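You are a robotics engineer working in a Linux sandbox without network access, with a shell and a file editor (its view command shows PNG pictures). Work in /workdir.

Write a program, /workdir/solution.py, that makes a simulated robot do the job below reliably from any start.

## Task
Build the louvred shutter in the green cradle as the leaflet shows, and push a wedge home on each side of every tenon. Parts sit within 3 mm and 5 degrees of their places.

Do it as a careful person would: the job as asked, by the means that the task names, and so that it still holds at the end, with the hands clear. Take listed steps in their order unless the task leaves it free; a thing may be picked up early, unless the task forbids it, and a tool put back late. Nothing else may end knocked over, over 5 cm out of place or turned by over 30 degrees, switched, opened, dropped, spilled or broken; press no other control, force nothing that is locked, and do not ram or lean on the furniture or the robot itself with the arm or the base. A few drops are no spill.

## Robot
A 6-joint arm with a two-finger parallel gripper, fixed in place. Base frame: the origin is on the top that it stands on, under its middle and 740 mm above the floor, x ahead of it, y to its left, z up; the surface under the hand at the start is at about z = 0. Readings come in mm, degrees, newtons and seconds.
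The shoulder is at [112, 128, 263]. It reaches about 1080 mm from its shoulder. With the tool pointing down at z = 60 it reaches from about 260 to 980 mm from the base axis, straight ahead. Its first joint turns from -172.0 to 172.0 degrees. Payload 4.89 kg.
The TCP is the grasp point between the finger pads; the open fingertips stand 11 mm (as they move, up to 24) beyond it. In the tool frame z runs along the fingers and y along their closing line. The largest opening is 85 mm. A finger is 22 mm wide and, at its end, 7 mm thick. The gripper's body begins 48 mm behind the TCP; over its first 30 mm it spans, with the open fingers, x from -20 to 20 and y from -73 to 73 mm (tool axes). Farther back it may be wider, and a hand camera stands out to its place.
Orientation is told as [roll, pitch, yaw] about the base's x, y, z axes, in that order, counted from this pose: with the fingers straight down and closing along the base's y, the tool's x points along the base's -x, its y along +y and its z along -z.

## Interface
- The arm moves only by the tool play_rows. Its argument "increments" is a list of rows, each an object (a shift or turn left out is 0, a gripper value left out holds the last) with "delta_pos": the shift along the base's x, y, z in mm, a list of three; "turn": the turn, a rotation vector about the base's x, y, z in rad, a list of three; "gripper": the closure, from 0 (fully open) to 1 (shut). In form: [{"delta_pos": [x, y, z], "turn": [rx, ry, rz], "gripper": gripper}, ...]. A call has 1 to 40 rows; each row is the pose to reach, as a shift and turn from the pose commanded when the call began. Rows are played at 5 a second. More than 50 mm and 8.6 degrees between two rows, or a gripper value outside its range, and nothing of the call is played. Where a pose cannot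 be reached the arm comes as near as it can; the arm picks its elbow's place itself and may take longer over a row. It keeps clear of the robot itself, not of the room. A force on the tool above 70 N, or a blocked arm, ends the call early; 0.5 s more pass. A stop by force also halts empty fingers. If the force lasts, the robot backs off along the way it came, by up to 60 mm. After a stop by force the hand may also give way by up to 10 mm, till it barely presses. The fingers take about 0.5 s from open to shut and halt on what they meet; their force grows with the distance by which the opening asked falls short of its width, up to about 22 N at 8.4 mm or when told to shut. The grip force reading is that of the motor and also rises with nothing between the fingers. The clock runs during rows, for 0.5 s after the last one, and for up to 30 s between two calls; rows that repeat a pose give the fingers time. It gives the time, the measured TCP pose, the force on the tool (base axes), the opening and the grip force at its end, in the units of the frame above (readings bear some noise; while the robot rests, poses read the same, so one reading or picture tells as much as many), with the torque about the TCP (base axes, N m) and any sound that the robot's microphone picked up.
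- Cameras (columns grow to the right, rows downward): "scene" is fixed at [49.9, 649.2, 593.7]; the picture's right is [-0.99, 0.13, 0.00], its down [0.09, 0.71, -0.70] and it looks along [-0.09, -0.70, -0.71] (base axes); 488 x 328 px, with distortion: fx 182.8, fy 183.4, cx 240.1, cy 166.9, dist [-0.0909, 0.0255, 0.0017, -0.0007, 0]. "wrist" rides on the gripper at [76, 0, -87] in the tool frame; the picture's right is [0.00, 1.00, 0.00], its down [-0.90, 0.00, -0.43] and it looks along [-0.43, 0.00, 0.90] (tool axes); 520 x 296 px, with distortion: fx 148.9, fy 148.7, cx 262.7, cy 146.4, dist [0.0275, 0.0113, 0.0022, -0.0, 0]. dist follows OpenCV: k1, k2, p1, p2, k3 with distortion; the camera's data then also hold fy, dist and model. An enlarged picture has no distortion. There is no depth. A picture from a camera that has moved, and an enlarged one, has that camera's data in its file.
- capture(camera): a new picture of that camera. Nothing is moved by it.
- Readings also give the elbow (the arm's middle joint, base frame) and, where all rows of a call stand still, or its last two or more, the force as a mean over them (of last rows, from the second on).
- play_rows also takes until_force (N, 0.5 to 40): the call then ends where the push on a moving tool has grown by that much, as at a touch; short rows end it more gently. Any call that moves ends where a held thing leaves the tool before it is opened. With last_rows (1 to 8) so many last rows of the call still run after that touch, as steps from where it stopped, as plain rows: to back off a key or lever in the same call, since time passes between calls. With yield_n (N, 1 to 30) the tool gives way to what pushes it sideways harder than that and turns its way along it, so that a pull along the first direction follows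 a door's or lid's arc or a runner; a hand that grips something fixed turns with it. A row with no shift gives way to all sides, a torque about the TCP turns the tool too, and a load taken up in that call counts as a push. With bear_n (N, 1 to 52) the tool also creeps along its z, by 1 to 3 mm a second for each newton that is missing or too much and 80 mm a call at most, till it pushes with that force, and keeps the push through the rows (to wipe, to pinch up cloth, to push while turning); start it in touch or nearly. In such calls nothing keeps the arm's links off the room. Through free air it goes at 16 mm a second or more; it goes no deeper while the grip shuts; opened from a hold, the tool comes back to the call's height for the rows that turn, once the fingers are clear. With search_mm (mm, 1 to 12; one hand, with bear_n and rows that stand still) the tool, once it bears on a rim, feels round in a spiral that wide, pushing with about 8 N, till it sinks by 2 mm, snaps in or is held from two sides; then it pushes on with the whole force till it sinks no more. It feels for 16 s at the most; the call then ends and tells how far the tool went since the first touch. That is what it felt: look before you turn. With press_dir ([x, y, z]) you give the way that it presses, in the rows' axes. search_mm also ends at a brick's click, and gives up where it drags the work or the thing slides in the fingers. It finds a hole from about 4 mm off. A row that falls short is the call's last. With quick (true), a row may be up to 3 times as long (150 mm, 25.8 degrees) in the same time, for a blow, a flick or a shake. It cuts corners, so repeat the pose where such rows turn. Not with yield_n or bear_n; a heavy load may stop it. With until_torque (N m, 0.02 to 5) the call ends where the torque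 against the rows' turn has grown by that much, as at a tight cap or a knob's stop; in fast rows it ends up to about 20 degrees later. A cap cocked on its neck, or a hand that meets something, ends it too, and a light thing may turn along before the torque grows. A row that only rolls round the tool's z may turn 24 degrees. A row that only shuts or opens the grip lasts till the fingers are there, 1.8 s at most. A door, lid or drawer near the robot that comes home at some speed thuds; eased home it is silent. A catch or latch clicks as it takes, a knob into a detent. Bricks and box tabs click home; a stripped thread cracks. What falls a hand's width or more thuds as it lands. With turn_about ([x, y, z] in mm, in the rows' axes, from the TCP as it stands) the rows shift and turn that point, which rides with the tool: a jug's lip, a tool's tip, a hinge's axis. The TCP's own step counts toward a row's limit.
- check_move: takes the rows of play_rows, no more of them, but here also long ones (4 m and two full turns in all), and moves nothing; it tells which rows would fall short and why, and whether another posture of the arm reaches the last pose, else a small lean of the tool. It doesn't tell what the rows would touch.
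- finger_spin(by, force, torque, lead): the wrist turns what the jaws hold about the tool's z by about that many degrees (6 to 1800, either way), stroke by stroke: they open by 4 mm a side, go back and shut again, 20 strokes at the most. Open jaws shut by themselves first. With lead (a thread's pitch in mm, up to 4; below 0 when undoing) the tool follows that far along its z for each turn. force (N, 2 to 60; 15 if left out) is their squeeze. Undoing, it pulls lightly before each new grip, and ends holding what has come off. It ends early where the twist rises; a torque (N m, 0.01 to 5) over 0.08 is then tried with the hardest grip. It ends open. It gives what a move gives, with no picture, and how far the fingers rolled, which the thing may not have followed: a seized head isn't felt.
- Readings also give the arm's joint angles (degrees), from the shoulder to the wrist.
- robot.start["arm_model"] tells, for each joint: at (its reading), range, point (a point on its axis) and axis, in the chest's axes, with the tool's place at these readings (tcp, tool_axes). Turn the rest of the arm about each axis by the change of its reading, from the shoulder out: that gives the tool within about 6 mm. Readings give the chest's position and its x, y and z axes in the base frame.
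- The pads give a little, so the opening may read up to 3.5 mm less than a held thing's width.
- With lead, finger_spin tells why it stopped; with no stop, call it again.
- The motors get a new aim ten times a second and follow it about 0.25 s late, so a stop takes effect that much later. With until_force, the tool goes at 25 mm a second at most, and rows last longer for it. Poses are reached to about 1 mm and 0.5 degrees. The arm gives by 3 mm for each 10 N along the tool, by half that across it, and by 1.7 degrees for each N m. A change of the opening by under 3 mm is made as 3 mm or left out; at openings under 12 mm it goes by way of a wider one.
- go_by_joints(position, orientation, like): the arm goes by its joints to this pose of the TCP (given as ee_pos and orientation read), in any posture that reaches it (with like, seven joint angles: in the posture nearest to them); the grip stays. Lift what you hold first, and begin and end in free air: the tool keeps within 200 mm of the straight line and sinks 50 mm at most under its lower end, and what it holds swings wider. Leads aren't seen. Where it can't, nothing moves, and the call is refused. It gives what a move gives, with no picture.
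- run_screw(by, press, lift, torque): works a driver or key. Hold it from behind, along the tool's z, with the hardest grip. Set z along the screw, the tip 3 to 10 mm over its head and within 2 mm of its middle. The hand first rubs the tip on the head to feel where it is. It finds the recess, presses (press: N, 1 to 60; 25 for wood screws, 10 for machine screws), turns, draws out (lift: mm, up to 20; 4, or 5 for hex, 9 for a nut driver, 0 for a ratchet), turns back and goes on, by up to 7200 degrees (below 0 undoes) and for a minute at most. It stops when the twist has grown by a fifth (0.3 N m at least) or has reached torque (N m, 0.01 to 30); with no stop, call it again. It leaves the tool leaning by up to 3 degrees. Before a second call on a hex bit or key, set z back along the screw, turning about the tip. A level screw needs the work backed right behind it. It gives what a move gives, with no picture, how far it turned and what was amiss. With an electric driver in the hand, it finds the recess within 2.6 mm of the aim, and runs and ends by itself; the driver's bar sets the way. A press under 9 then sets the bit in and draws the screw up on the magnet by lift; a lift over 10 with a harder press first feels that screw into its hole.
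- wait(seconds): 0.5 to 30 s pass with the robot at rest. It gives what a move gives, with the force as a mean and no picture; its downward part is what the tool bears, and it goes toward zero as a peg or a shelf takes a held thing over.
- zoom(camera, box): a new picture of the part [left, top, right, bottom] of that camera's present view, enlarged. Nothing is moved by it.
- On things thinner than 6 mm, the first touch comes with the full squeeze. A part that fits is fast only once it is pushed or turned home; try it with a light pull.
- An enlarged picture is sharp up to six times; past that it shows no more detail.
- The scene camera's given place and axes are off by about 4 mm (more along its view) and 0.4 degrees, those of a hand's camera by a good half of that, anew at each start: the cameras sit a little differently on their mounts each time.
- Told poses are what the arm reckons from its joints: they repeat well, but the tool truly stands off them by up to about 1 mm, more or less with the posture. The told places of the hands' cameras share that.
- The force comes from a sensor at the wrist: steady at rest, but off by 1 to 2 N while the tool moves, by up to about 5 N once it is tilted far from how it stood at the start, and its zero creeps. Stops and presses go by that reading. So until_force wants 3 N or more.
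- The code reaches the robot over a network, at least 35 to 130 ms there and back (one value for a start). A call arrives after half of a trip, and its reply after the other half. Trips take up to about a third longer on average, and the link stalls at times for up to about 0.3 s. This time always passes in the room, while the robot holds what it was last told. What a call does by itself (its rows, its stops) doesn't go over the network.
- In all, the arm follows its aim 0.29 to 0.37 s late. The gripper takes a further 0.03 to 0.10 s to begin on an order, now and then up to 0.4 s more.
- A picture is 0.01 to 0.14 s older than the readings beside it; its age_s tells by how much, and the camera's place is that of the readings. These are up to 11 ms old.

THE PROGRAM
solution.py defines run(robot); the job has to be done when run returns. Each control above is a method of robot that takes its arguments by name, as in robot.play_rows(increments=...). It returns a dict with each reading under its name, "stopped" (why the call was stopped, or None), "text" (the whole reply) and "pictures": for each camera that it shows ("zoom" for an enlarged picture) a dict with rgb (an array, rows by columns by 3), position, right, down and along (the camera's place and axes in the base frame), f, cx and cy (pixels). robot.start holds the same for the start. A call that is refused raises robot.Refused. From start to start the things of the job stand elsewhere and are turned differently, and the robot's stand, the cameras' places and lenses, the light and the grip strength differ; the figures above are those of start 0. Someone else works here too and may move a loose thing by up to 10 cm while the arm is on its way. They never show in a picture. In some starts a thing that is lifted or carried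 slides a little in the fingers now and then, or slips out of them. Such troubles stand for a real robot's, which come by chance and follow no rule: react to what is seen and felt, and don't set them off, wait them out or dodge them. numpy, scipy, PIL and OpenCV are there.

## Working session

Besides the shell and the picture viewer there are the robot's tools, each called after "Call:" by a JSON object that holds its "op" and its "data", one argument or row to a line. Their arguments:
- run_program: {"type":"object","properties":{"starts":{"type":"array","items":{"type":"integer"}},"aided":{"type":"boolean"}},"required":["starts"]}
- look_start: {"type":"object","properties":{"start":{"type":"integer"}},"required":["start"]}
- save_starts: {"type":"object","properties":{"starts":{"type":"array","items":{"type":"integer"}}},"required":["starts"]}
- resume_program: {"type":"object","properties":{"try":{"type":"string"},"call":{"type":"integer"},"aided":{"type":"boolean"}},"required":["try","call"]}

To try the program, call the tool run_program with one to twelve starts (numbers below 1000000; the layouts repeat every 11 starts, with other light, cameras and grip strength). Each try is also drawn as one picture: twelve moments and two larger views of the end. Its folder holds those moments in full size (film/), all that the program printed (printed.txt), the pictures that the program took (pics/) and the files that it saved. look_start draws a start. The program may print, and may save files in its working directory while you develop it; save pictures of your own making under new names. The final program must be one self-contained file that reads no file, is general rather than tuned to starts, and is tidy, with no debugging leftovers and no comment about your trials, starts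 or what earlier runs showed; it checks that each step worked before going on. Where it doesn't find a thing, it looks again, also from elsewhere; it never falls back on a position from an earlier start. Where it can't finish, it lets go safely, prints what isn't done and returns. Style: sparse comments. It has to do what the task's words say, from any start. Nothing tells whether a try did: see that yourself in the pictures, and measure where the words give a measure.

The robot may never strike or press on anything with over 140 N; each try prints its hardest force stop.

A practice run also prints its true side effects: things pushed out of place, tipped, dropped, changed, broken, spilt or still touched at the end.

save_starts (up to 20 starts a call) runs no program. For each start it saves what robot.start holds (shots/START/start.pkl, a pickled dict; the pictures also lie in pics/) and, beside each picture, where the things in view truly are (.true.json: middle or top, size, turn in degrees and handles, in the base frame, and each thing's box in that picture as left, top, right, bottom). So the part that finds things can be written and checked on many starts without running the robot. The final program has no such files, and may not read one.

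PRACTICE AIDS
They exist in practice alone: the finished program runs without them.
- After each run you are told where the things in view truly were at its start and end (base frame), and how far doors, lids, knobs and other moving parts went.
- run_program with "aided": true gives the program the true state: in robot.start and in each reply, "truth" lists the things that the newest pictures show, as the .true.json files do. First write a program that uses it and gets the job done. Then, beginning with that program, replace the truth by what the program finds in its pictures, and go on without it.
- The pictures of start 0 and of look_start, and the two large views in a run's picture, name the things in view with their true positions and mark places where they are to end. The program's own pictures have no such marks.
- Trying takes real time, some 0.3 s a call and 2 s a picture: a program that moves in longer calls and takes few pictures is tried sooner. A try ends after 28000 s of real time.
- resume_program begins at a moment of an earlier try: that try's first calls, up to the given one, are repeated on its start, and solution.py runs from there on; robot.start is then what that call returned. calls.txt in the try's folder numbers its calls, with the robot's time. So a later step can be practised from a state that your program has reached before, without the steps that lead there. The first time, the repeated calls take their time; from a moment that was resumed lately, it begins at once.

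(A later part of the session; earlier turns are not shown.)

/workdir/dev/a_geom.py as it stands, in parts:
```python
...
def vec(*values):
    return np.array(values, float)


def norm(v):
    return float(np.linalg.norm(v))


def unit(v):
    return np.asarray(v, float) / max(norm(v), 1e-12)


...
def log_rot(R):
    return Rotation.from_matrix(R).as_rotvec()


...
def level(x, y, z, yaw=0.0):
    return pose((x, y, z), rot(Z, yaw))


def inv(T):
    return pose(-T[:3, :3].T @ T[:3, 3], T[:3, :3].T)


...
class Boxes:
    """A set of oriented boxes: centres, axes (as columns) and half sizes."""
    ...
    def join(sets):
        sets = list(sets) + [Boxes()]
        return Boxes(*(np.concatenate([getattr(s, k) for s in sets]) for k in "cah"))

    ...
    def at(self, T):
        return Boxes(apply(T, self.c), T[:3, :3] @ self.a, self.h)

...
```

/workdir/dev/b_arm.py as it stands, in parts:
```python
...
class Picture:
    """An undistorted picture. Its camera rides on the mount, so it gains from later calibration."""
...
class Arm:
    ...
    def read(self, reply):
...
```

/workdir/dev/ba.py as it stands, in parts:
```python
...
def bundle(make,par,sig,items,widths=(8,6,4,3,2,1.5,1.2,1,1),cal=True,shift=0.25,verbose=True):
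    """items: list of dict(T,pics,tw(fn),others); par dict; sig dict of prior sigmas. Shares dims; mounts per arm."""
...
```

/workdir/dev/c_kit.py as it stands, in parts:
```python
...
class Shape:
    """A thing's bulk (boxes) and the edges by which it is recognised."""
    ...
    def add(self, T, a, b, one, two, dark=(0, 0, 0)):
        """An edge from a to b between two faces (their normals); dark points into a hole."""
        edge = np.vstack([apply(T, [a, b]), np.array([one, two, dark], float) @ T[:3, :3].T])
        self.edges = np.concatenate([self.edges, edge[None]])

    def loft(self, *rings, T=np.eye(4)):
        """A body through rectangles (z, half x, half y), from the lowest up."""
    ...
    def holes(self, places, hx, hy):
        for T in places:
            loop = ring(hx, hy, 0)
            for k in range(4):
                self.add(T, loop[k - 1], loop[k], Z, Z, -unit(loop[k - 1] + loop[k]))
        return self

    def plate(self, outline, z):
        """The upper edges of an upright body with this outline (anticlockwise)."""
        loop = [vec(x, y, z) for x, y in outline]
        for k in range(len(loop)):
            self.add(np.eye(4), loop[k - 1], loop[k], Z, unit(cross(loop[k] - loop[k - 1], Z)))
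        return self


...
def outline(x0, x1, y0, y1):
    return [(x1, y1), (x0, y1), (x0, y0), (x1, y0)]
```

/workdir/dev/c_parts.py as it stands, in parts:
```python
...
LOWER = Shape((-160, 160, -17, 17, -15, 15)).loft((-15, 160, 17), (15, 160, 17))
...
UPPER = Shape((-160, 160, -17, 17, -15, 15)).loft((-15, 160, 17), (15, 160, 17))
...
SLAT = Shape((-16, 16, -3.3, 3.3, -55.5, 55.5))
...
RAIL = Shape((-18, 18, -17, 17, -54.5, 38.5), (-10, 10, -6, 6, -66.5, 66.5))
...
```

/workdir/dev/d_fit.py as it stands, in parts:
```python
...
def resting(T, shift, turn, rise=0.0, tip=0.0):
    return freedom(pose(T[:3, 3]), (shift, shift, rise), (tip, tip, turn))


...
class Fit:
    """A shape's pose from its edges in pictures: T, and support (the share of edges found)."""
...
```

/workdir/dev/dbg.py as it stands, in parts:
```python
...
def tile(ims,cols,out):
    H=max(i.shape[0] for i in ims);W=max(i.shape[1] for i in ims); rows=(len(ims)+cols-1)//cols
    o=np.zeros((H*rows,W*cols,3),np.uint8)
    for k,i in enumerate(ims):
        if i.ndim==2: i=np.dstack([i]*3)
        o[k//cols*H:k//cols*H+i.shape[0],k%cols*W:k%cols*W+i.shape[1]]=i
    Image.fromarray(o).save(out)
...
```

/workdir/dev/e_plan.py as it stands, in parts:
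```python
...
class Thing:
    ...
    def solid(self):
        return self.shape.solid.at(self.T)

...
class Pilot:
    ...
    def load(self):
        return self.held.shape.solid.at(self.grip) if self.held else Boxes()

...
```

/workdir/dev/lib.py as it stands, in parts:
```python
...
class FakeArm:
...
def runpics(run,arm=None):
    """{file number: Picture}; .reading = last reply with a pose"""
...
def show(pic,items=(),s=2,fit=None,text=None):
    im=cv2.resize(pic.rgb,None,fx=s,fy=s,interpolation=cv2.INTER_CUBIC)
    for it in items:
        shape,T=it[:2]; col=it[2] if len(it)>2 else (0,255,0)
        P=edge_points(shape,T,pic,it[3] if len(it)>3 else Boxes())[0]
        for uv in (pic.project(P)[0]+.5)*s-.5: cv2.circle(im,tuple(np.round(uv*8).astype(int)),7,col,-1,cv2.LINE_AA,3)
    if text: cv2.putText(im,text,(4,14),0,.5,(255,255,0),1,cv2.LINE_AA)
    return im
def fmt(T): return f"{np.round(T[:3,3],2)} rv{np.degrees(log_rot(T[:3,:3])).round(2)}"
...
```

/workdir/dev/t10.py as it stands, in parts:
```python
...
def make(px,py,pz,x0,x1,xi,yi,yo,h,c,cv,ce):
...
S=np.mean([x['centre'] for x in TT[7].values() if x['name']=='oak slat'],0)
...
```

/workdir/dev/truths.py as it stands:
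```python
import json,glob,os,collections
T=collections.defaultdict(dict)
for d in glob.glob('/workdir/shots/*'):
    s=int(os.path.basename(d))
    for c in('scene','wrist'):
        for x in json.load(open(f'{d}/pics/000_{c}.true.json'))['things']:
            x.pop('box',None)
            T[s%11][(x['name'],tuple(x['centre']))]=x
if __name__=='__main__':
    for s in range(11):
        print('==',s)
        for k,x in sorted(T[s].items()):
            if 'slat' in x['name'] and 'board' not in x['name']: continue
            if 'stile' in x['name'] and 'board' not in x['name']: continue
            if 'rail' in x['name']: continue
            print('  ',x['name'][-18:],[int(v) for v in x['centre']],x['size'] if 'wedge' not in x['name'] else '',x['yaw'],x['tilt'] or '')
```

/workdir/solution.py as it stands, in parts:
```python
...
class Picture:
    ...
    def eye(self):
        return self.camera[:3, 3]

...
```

View /workdir/pics/m.png

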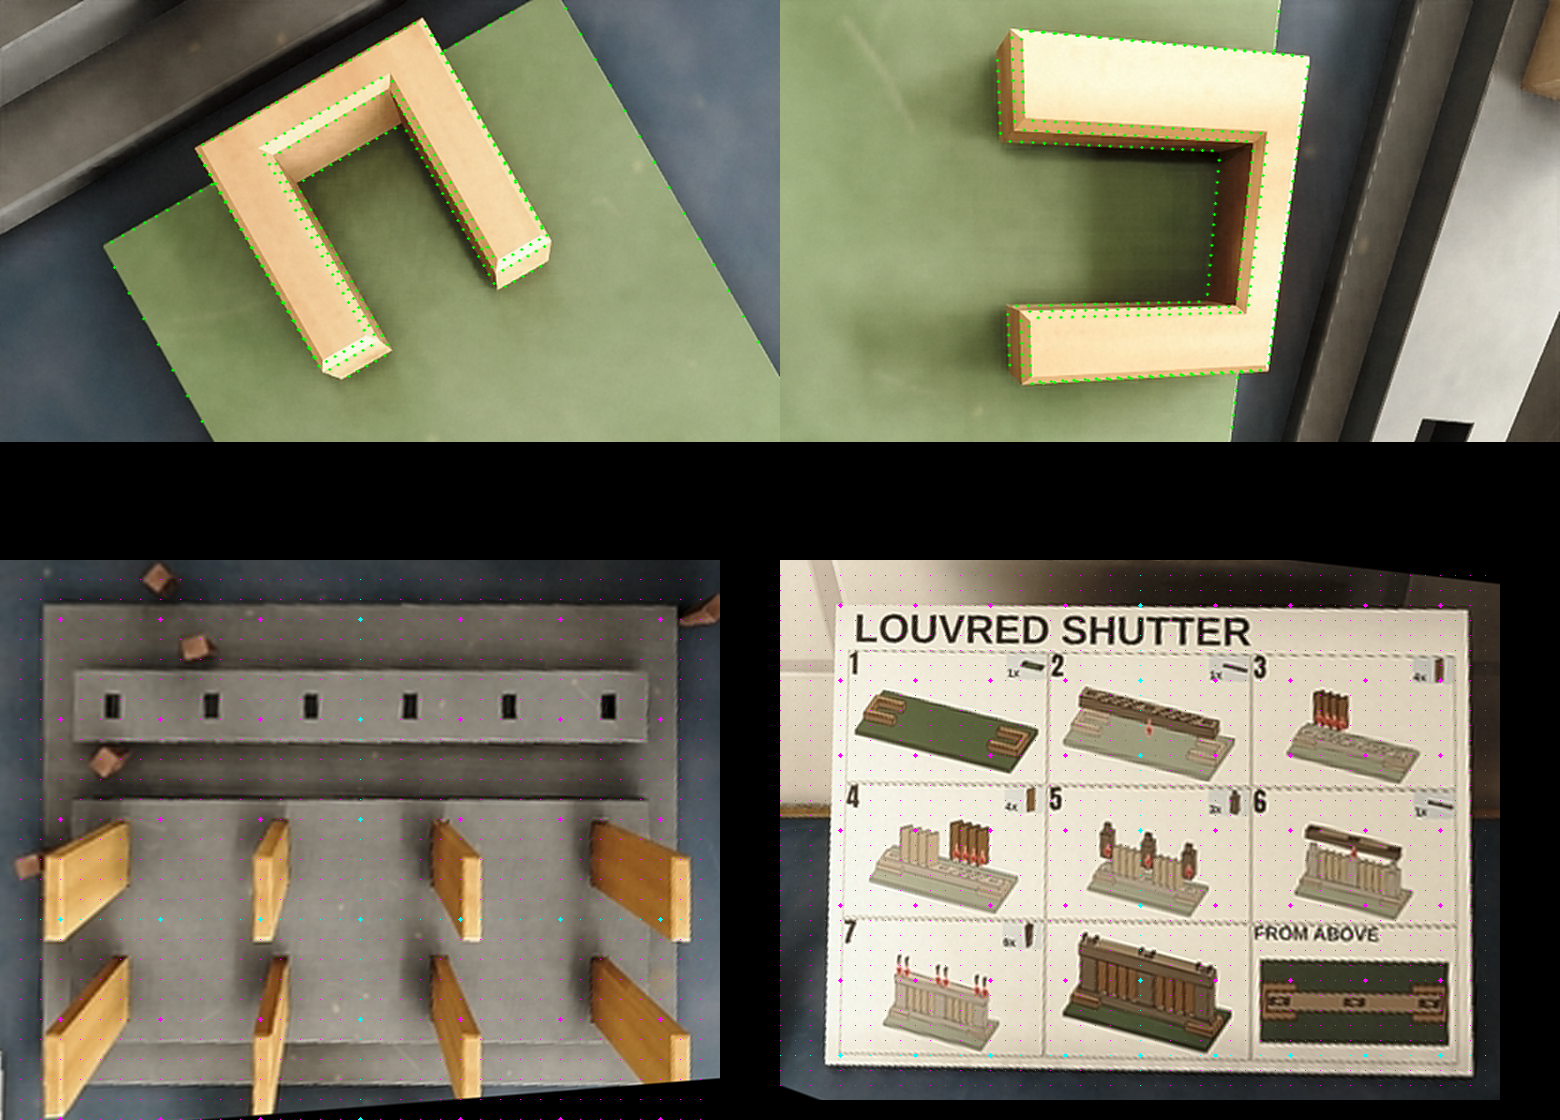

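```bash
cd /workdir/dev && cat > t11.py <<'EOF'
from ba import *
exec(open('t10.py').read().split('par=dict')[0].split('\n',1)[1])
cal=pickle.load(open('cal014.pkl','rb'))
for c,cv,ce in ((2,4,2),(2.5,4,2.5),(3,3,3)):
    items=[]
    for run,(T,m) in zip(('014_start3','014_start7'),cal):
        P=list(runpics(run).values())[1::2]; a=P[0].arm; a.mount=m.copy(); a.m=np.r_[m[:3,3],log_rot(m[:3,:3])]/Fit.MOUNT_DOUBT
        items.append(dict(T=T,pics=P[:8],tw=lambda T:resting(T,3,1)))
    par=dict(px=173,py=75,pz=12,x0=105,x1=170+ce,xi=160.5,yi=17.5,yo=34.5,h=32,c=c,cv=cv,ce=ce)
    par=bundle(make,par,{**{k:1 for k in par},'c':.2,'cv':.3,'h':.1,'ce':.3},items,widths=(1.5,1.5,1.2,1,1,1))
    if c==2: keep=par,items
par,items=keep; sh=make(**par)
pickle.dump([(it['T'],it['pics'][0].arm.mount) for it in items],open('cal014b.pkl','wb'))
it=items[1]
tile([show(it['pics'][k],[(sh,it['T'])],3)[:,400:1200] for k in(4,6)],2,'../pics/m.png')
EOF
python3 t11.py | grep -v "^ \["
```

```text
px=173.05(0.12) py=74.93(0.07) pz=12.15(0.12) x0=105.33(0.06) x1=171.83(0.30) xi=160.86(0.10) yi=17.63(0.03) yo=34.10(0.04) h=32.05(0.09) c=1.09(0.02) cv=3.94(0.06) ce=2.02(0.29)
mount [ 1.45 -0.93  1.44] [ 0.   -0.25  0.13] sd [0.19 0.22 0.18 0.04 0.04 0.04]
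mount [2.06 2.71 2.93] [-0.13 -0.03  0.02] sd [0.19 0.2  0.18 0.04 0.04 0.06]
[346.18 148.37   0.  ] rv[  0.     0.   -44.96]
[608.94 113.97   0.  ] rv[  -0.     -0.   -135.08]
[[ 0.83  0.79  0.78  0.82  0.73  0.65  0.76  0.63  0.85  0.82  0.82  0.84  0.8   0.75  0.78  0.68]
px=172.99(0.11) py=74.90(0.07) pz=13.32(0.12) x0=105.29(0.06) x1=172.41(0.13) xi=160.80(0.10) yi=17.58(0.03) yo=34.02(0.04) h=31.96(0.09) c=1.71(0.02) cv=2.55(0.06) ce=1.99(0.09)
mount [ 1.07 -0.54  0.5 ] [-0.   -0.2   0.17] sd [0.19 0.22 0.18 0.04 0.04 0.04]
mount [2.16 3.15 1.89] [-0.11 -0.05  0.01] sd [0.19 0.2  0.18 0.04 0.04 0.06]
[346.34 148.31   0.  ] rv[  0.     0.   -44.99]
[608.97 114.02   0.  ] rv[  -0.     -0.   -135.06]
[[ 0.82  0.75  0.74  0.81  0.71  0.72  0.72  0.7   0.85  0.79  0.8   0.83  0.8   0.82  0.75  0.76]
px=173.00(0.11) py=74.90(0.07) pz=13.34(0.12) x0=105.29(0.06) x1=172.45(0.13) xi=160.80(0.10) yi=17.58(0.03) yo=34.02(0.04) h=31.96(0.09) c=1.72(0.02) cv=2.52(0.06) ce=2.02(0.09)
mount [ 1.07 -0.53  0.47] [-0.01 -0.2   0.17] sd [0.19 0.22 0.18 0.04 0.04 0.04]
mount [2.17 3.15 1.87] [-0.11 -0.05  0.01] sd [0.19 0.2  0.18 0.04 0.04 0.06]
[346.34 148.3    0.  ] rv[  0.     0.   -44.99]
[608.97 114.01   0.  ] rv[  -0.     -0.   -135.06]
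[[ 0.82  0.75  0.74  0.81  0.71  0.72  0.72  0.7   0.85  0.79  0.8   0.83  0.8   0.82  0.75  0.76]
```

View /workdir/pics/m.png

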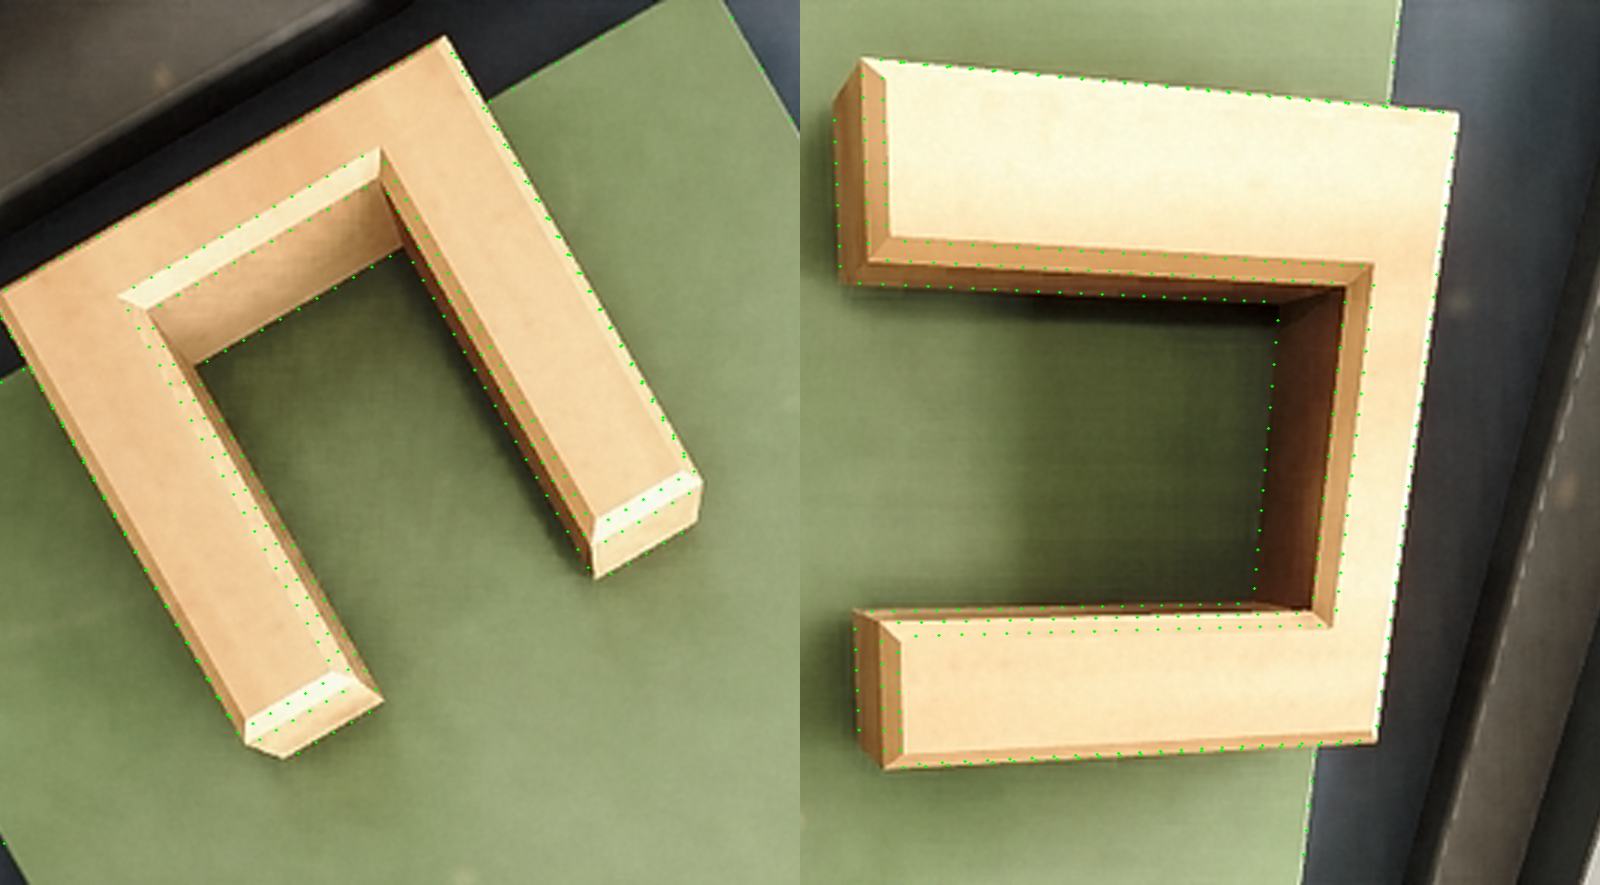

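```bash
cd /workdir/dev && cat > t11.py <<'EOF'
from ba import *
exec(open('t10.py').read().split('par=dict')[0].split('\n',1)[1])
cal=pickle.load(open('cal014.pkl','rb'))
for c,cv,ce in ((2,2,2),):
    items=[]
    for run,(T,m) in zip(('014_start3','014_start7'),cal):
        P=list(runpics(run).values())[1::2]; a=P[0].arm; a.mount=m.copy(); a.m=np.r_[m[:3,3],log_rot(m[:3,:3])]/Fit.MOUNT_DOUBT
        items.append(dict(T=T,pics=P[:8],tw=lambda T:resting(T,3,1)))
    par=dict(px=173,py=75,pz=14,x0=105,x1=172.5,xi=160.5,yi=17.5,yo=34,h=32,c=c,cv=cv,ce=ce)
    par=bundle(make,par,{**{k:.5 for k in par},'c':0,'cv':0,'h':0,'ce':0,'pz':0},items,widths=(2.5,2,1.5,1.2,1,1),verbose=False)
    par=bundle(make,par,{**{k:1 for k in par},'h':.1},items,widths=(1,1,1))
pickle.dump([(it['T'],it['pics'][0].arm.mount) for it in items],open('cal014b.pkl','wb'))
# boards
from truths import T as TT
def mkslat(px,py,pz,a0,a1,ay,w0,w1,wy,wx,wp,hx,hy,rz):
    sh=Shape((-px,px,-py,py,0,pz),(a0,a1,-ay,ay,pz,rz),(w0,w1,-wy,wy,pz,rz))
    sh.plate(outline(-px,px,-py,py),pz).plate(outline(a0,a1,-ay,ay),rz).plate(outline(w0,w1,-wy,wy),rz)
    return sh.holes([level(wx,(k-2.5)*wp,rz) for k in range(6)],hx,hy)
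def mkstile(px,py,pz,a0,a1,ay,wx,wp,hx,hy,rz):
    sh=Shape((-px,px,-py,py,0,pz),(a0,a1,-ay,ay,pz,rz))
    sh.plate(outline(-px,px,-py,py),pz).plate(outline(a0,a1,-ay,ay),rz)
    return sh.holes([level(wx,k*wp,rz) for k in (-1,0,1)],hx,hy)
def tpose(x): return level(*x['centre'],x['yaw'])
its1=[];its2=[];its3=[];ims=[]
for run,lay,it in zip(('014_start3','014_start7'),(3,7),items):
    P=list(runpics(run,it['pics'][0].arm).values())[1::2]; V=list(TT[lay].values())
    sl=[x for x in V if x['name']=='oak slat']; S=np.mean([x['centre'] for x in sl],0); F=level(S[0],S[1],0,sl[0]['yaw'])
    oth=Boxes.join([SLAT.solid.at(tpose(x)) for x in sl]+[RAIL.solid.at(tpose(x)) for x in V if 'rail' in x['name'] and not x['tilt']]+[LOWER.solid.at(tpose(x)) for x in V if 'er stile' in x['name']])
    its1.append(dict(T=F@level(37,0,0),pics=P[9:11],tw=lambda T:resting(T,3,1),others=oth,F=F))
    lo=[x for x in V if x['name']=='lower stile'][0]; F=level(*lo['centre'][:2],0,lo['yaw']-90)
    its2.append(dict(T=F@level(12,0,0),pics=P[11:13],tw=lambda T:resting(T,3,1),others=oth,F=F))
    its3.append(dict(T=it['T']@level(0,185,0),pics=[P[0],P[8]],tw=lambda T:resting(T,10,2),F=it['T']))
p=dict(px=125,py=165,pz=8,a0=-98,a1=23,ay=144,w0=52,w1=88,wy=144,wx=70,wp=50,hx=6.3,hy=3.5,rz=22)
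p=bundle(mkslat,p,{**{k:2 for k in p},'pz':0,'rz':0},its1,cal=False); print([fmt(inv(i['T'])@i['F']) for i in its1]); ims+=[show(i['pics'][0],[(mkslat(**p),i['T'],(0,255,0),i['others'])],1.5) for i in its1[:1]]
p=dict(px=125,py=165,pz=8,a0=52,a1=108,ay=140,wx=80,wp=110,hx=10.3,hy=6.3,rz=22)
p=bundle(mkstile,p,{**{k:2 for k in p},'pz':0,'rz':0},its2,cal=False); print([fmt(inv(i['T'])@i['F']) for i in its2]); ims+=[show(i['pics'][0],[(mkstile(**p),i['T'],(0,255,0),i['others'])],1.5) for i in its2[1:]]
def mkleaf(hx,z0,dy,z1):
    sh=Shape((0,1,0,1,0,1)); c=[vec(hx,dy,z1),vec(-hx,dy,z1),vec(-hx,0,z0),vec(hx,0,z0)]
    for k in range(4): sh.add(np.eye(4),c[k-1],c[k],unit([0,-1,.5]),unit([0,-1,.5]))
    return sh
p=dict(hx=210,z0=2,dy=140,z1=264)
p=bundle(mkleaf,p,dict(hx=1,z0=2,dy=15,z1=2),its3,cal=False,widths=(12,10,8,6,4,3,2,1.5,1)); print([fmt(inv(i['F'])@i['T']) for i in its3]); ims+=[show(i['pics'][k],[(mkleaf(**p),i['T'])],1.5) for i,k in zip(its3,(0,1))]
tile(ims,2,'../pics/m.png')
EOF
python3 t11.py | grep -v "^ \["
```

```text
px=172.96(0.10) py=74.91(0.06) x0=105.17(0.06) x1=172.61(0.10) xi=160.71(0.09) yi=17.47(0.03) yo=34.13(0.03)
px=172.97(0.11) py=74.88(0.07) pz=13.38(0.12) x0=105.30(0.06) x1=172.34(0.14) xi=160.80(0.10) yi=17.59(0.03) yo=34.00(0.04) h=31.97(0.09) c=1.70(0.02) cv=2.47(0.06) ce=1.91(0.09)
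mount [ 1.06 -0.5   0.47] [-0.   -0.19  0.18] sd [0.19 0.22 0.18 0.04 0.04 0.04]
mount [2.16 3.17 1.85] [-0.11 -0.05  0.01] sd [0.19 0.2  0.18 0.04 0.04 0.06]
[346.34 148.3    0.  ] rv[  0.     0.   -44.99]
[608.97 114.02   0.  ] rv[  -0.     -0.   -135.06]
[[ 0.82  0.75  0.74  0.81  0.71  0.72  0.72  0.7   0.85  0.79  0.8   0.83  0.8   0.82  0.75  0.76]
px=124.48(0.26) py=164.24(0.20) a0=-96.76(0.27) a1=24.95(0.28) ay=144.52(0.19) w0=53.42(0.32) w1=89.23(0.31) wy=143.76(0.25) wx=71.33(0.24) wp=49.68(0.06) hx=5.93(0.21) hy=3.38(0.20)
[569.55 -88.33   0.  ] rv[  0.   0. -45.]
[ 372.18 -108.51    0.  ] rv[  -0.     -0.   -135.07]
[[ 0.8   0.8   0.84  0.83]
['[-36.07  -0.25   0.  ] rv[0. 0. 0.]', '[-34.62  -0.09   0.  ] rv[0.   0.   0.07]']
px=124.09(0.27) py=164.10(0.21) a0=51.21(0.35) a1=107.95(0.32) ay=139.44(0.27) wx=79.48(0.39) wp=109.48(0.34) hx=9.83(0.35) hy=5.97(0.35)
[ 76.52 383.23   0.  ] rv[  0.     0.   -53.94]
[823.18 380.61   0.  ] rv[  -0.     -0.   -142.99]
[[ 0.77  0.82  0.82  0.84]
['[-12.32  -0.33   0.  ] rv[ 0.    0.   -0.06]', '[-10.89   0.21   0.  ] rv[ 0.    0.   -0.01]']
hx=211.15(0.63) z0=3.67(1.45) dy=150.53(0.99) z1=264.97(0.87)
[476.81 278.52   0.  ] rv[  0.     0.   -44.92]
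[733.09 -16.02   0.  ] rv[  -0.     -0.   -135.94]
[[ 0.86  0.85  0.88  0.86]
['[  0.21 184.33   0.  ] rv[0.   0.   0.08]', '[  4.01 179.72   0.  ] rv[ 0.    0.   -0.89]']
```

View /workdir/pics/m.png

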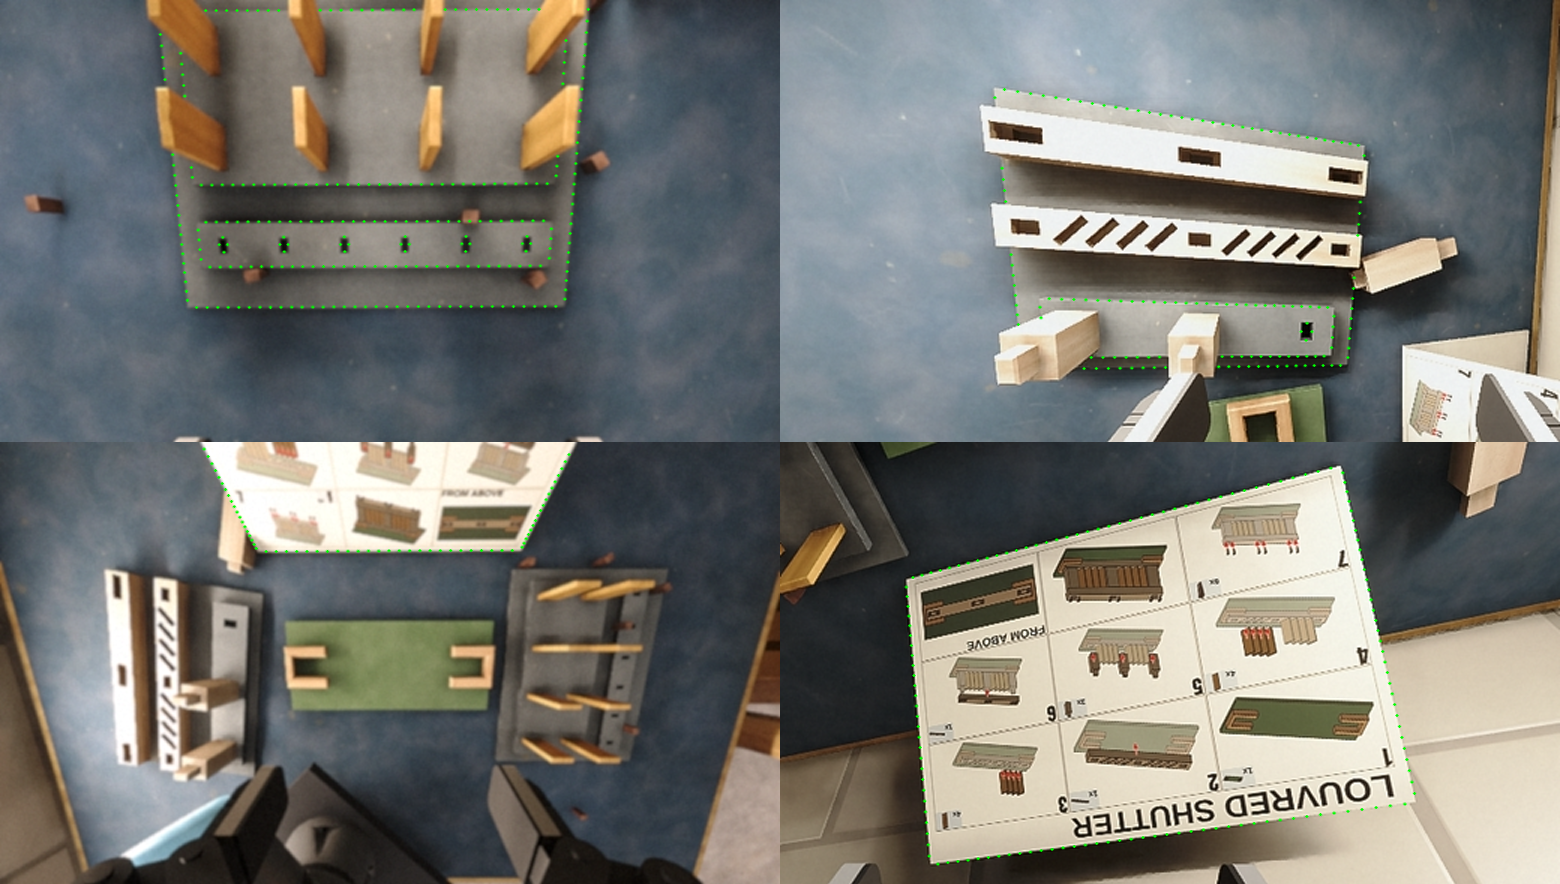

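```bash
cd /workdir/dev && cat > t12.py <<'EOF'
from ba import *
from truths import T as TT
cal=pickle.load(open('cal014b.pkl','rb'))
def tpose(x): return level(*x['centre'],x['yaw'])
for run,lay,(C,m) in zip(('014_start3','014_start7'),(3,7),cal):
    P=list(runpics(run).values())[1::2]; P[0].arm.mount=m; V=list(TT[lay].values())
    oth=Boxes.join([RAIL.solid.at(tpose(x)) for x in V if 'rail' in x['name'] and not x['tilt']])
    for nm,sh in(('lower stile',LOWER),('upper stile',UPPER)):
      T=tpose([x for x in V if x['name']==nm][0])
      for k in (0,11,12):
        f=Fit(sh,T,[P[k]],resting(T,3,1,4),oth); print(run,nm,k,round(norm(P[k].eye-T[:3,3])),f.T[:3,3]-T[:3,3],round(f.support,2),f.doubt*[3,3,4,1])
L=pickle.load(open('../runs/004_start3/log.pkl','rb')); a=FakeArm(); a.mount=cal[0][1].copy()
V=list(TT[3].values())
P={}
for i,d in enumerate(L): P[i]=Picture(d['pic'],a); print(i,d['tag'],P[i].eye,P[i].f)
def mklow(hx,hy,mx,mh,mw,s0,sp,sl,sw,an):
    return Shape((-hx,hx,-hy,hy,-15,15)).loft((-15,hx,hy),(15,hx,hy)).holes([level(x,0,15) for x in(-mx,0,mx)],mh,mw).holes([level(s*(s0+k*sp),0,15,an) for s in(-1,1) for k in range(4)],sl,sw)
p=dict(hx=160,hy=17,mx=138,mh=10.25,mw=6.25,s0=33,sp=24,sl=16,sw=3.5,an=45)
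T=tpose([x for x in V if x['name']=='lower stile'][0])
bundle(mklow,p,{**{k:1 for k in p},'hx':0},[dict(T=T,pics=[P[0],P[2],P[4]],tw=lambda T:resting(T,3,1,4))],cal=False)
def mkup(hx,hy,mx,mh,mw):
    return Shape((-hx,hx,-hy,hy,-15,15)).loft((-15,hx,hy),(15,hx,hy)).holes([level(x,0,15) for x in(-mx,0,mx)],mh,mw)
p=dict(hx=160,hy=17,mx=138,mh=17.8,mw=6.4); T=tpose([x for x in V if x['name']=='upper stile'][0])
bundle(mkup,p,{**{k:1 for k in p},'hx':0},[dict(T=T,pics=[P[1],P[3],P[5]],tw=lambda T:resting(T,3,1,4))],cal=False)
EOF
python3 t12.py
```

```text
014_start3 lower stile 0 622 [ 0.71  0.95 -1.74] 0.77 [0.87 0.97 1.56 0.18]
014_start3 lower stile 11 321 [ 0.34 -0.29 -0.72] 0.87 [0.17 0.27 0.6  0.12]
014_start3 lower stile 12 369 [-0.25  0.18 -1.06] 0.82 [0.3  0.27 0.47 0.1 ]
014_start3 upper stile 0 667 [-0.23  0.46 -2.13] 0.81 [0.98 1.06 1.53 0.18]
014_start3 upper stile 11 332 [-0.32 -0.39 -0.93] 0.69 [0.36 0.29 0.76 0.11]
014_start3 upper stile 12 412 [-1.13  0.01 -1.4 ] 0.81 [0.48 0.39 0.57 0.11]
014_start7 lower stile 0 610 [ 3.23  0.91 -0.7 ] 0.84 [0.89 0.83 1.53 0.17]
014_start7 lower stile 11 408 [ 1.06  1.21 -1.03] 0.87 [0.18 0.11 0.5  0.08]
014_start7 lower stile 12 358 [ 0.48  0.79 -0.29] 0.85 [0.22 0.27 0.42 0.09]
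014_start7 upper stile 0 654 [2.13 0.69 0.73] 0.84 [1.08 0.96 1.6  0.17]
014_start7 upper stile 11 413 [ 0.96  1.62 -0.87] 0.8 [0.15 0.24 0.58 0.06]
014_start7 upper stile 12 399 [ 0.31  1.62 -0.55] 0.84 [0.33 0.45 0.53 0.1 ]
0 L [143.74 492.57 326.63] 1020.3
1 U [143.74 492.47 326.63] 1020.3
2 L [ 46.74 421.87 327.33] 1020.3
3 U [ 46.73 421.87 327.33] 1020.3
4 L [-50.16 350.77 326.53] 1020.3
5 U [-50.06 350.87 326.53] 1020.3
6 rail [337.13 460.17 318.43] 587.0
7 rail [261.14 249.77 319.65] 506.3
8 w [ 373.72 -217.72  197.49] 742.9
9 w [ 308.83 -159.61  160.03] 828.5
10 w [ 548.3  -168.49  392.56] 279.2
hy=16.97(0.06) mx=137.90(0.07) mh=10.11(0.07) mw=6.24(0.07) s0=33.04(0.04) sp=23.99(0.02) sl=16.12(0.07) sw=3.69(0.06) an=45.05(0.10)
[ 68.69 393.33  22.99] rv[ 0.    0.   36.09]
[[ 0.85  0.86  0.86]
 [ 0.27  0.22  0.19]
 [-0.17  0.03  0.13]
 [ 0.04  0.03 -0.07]
 [ 0.04  0.02 -0.01]]
hy=16.88(0.08) mx=138.00(0.10) mh=17.63(0.10) mw=6.31(0.07)
[ 25.26 452.87  25.38] rv[ 0.   0.  36.1]
[[ 0.85  0.85  0.86]
 [ 0.3   0.27  0.26]
 [ 0.01  0.14 -0.15]
 [ 0.02  0.04 -0.06]
 [-0.15 -0.14 -0.08]]
```

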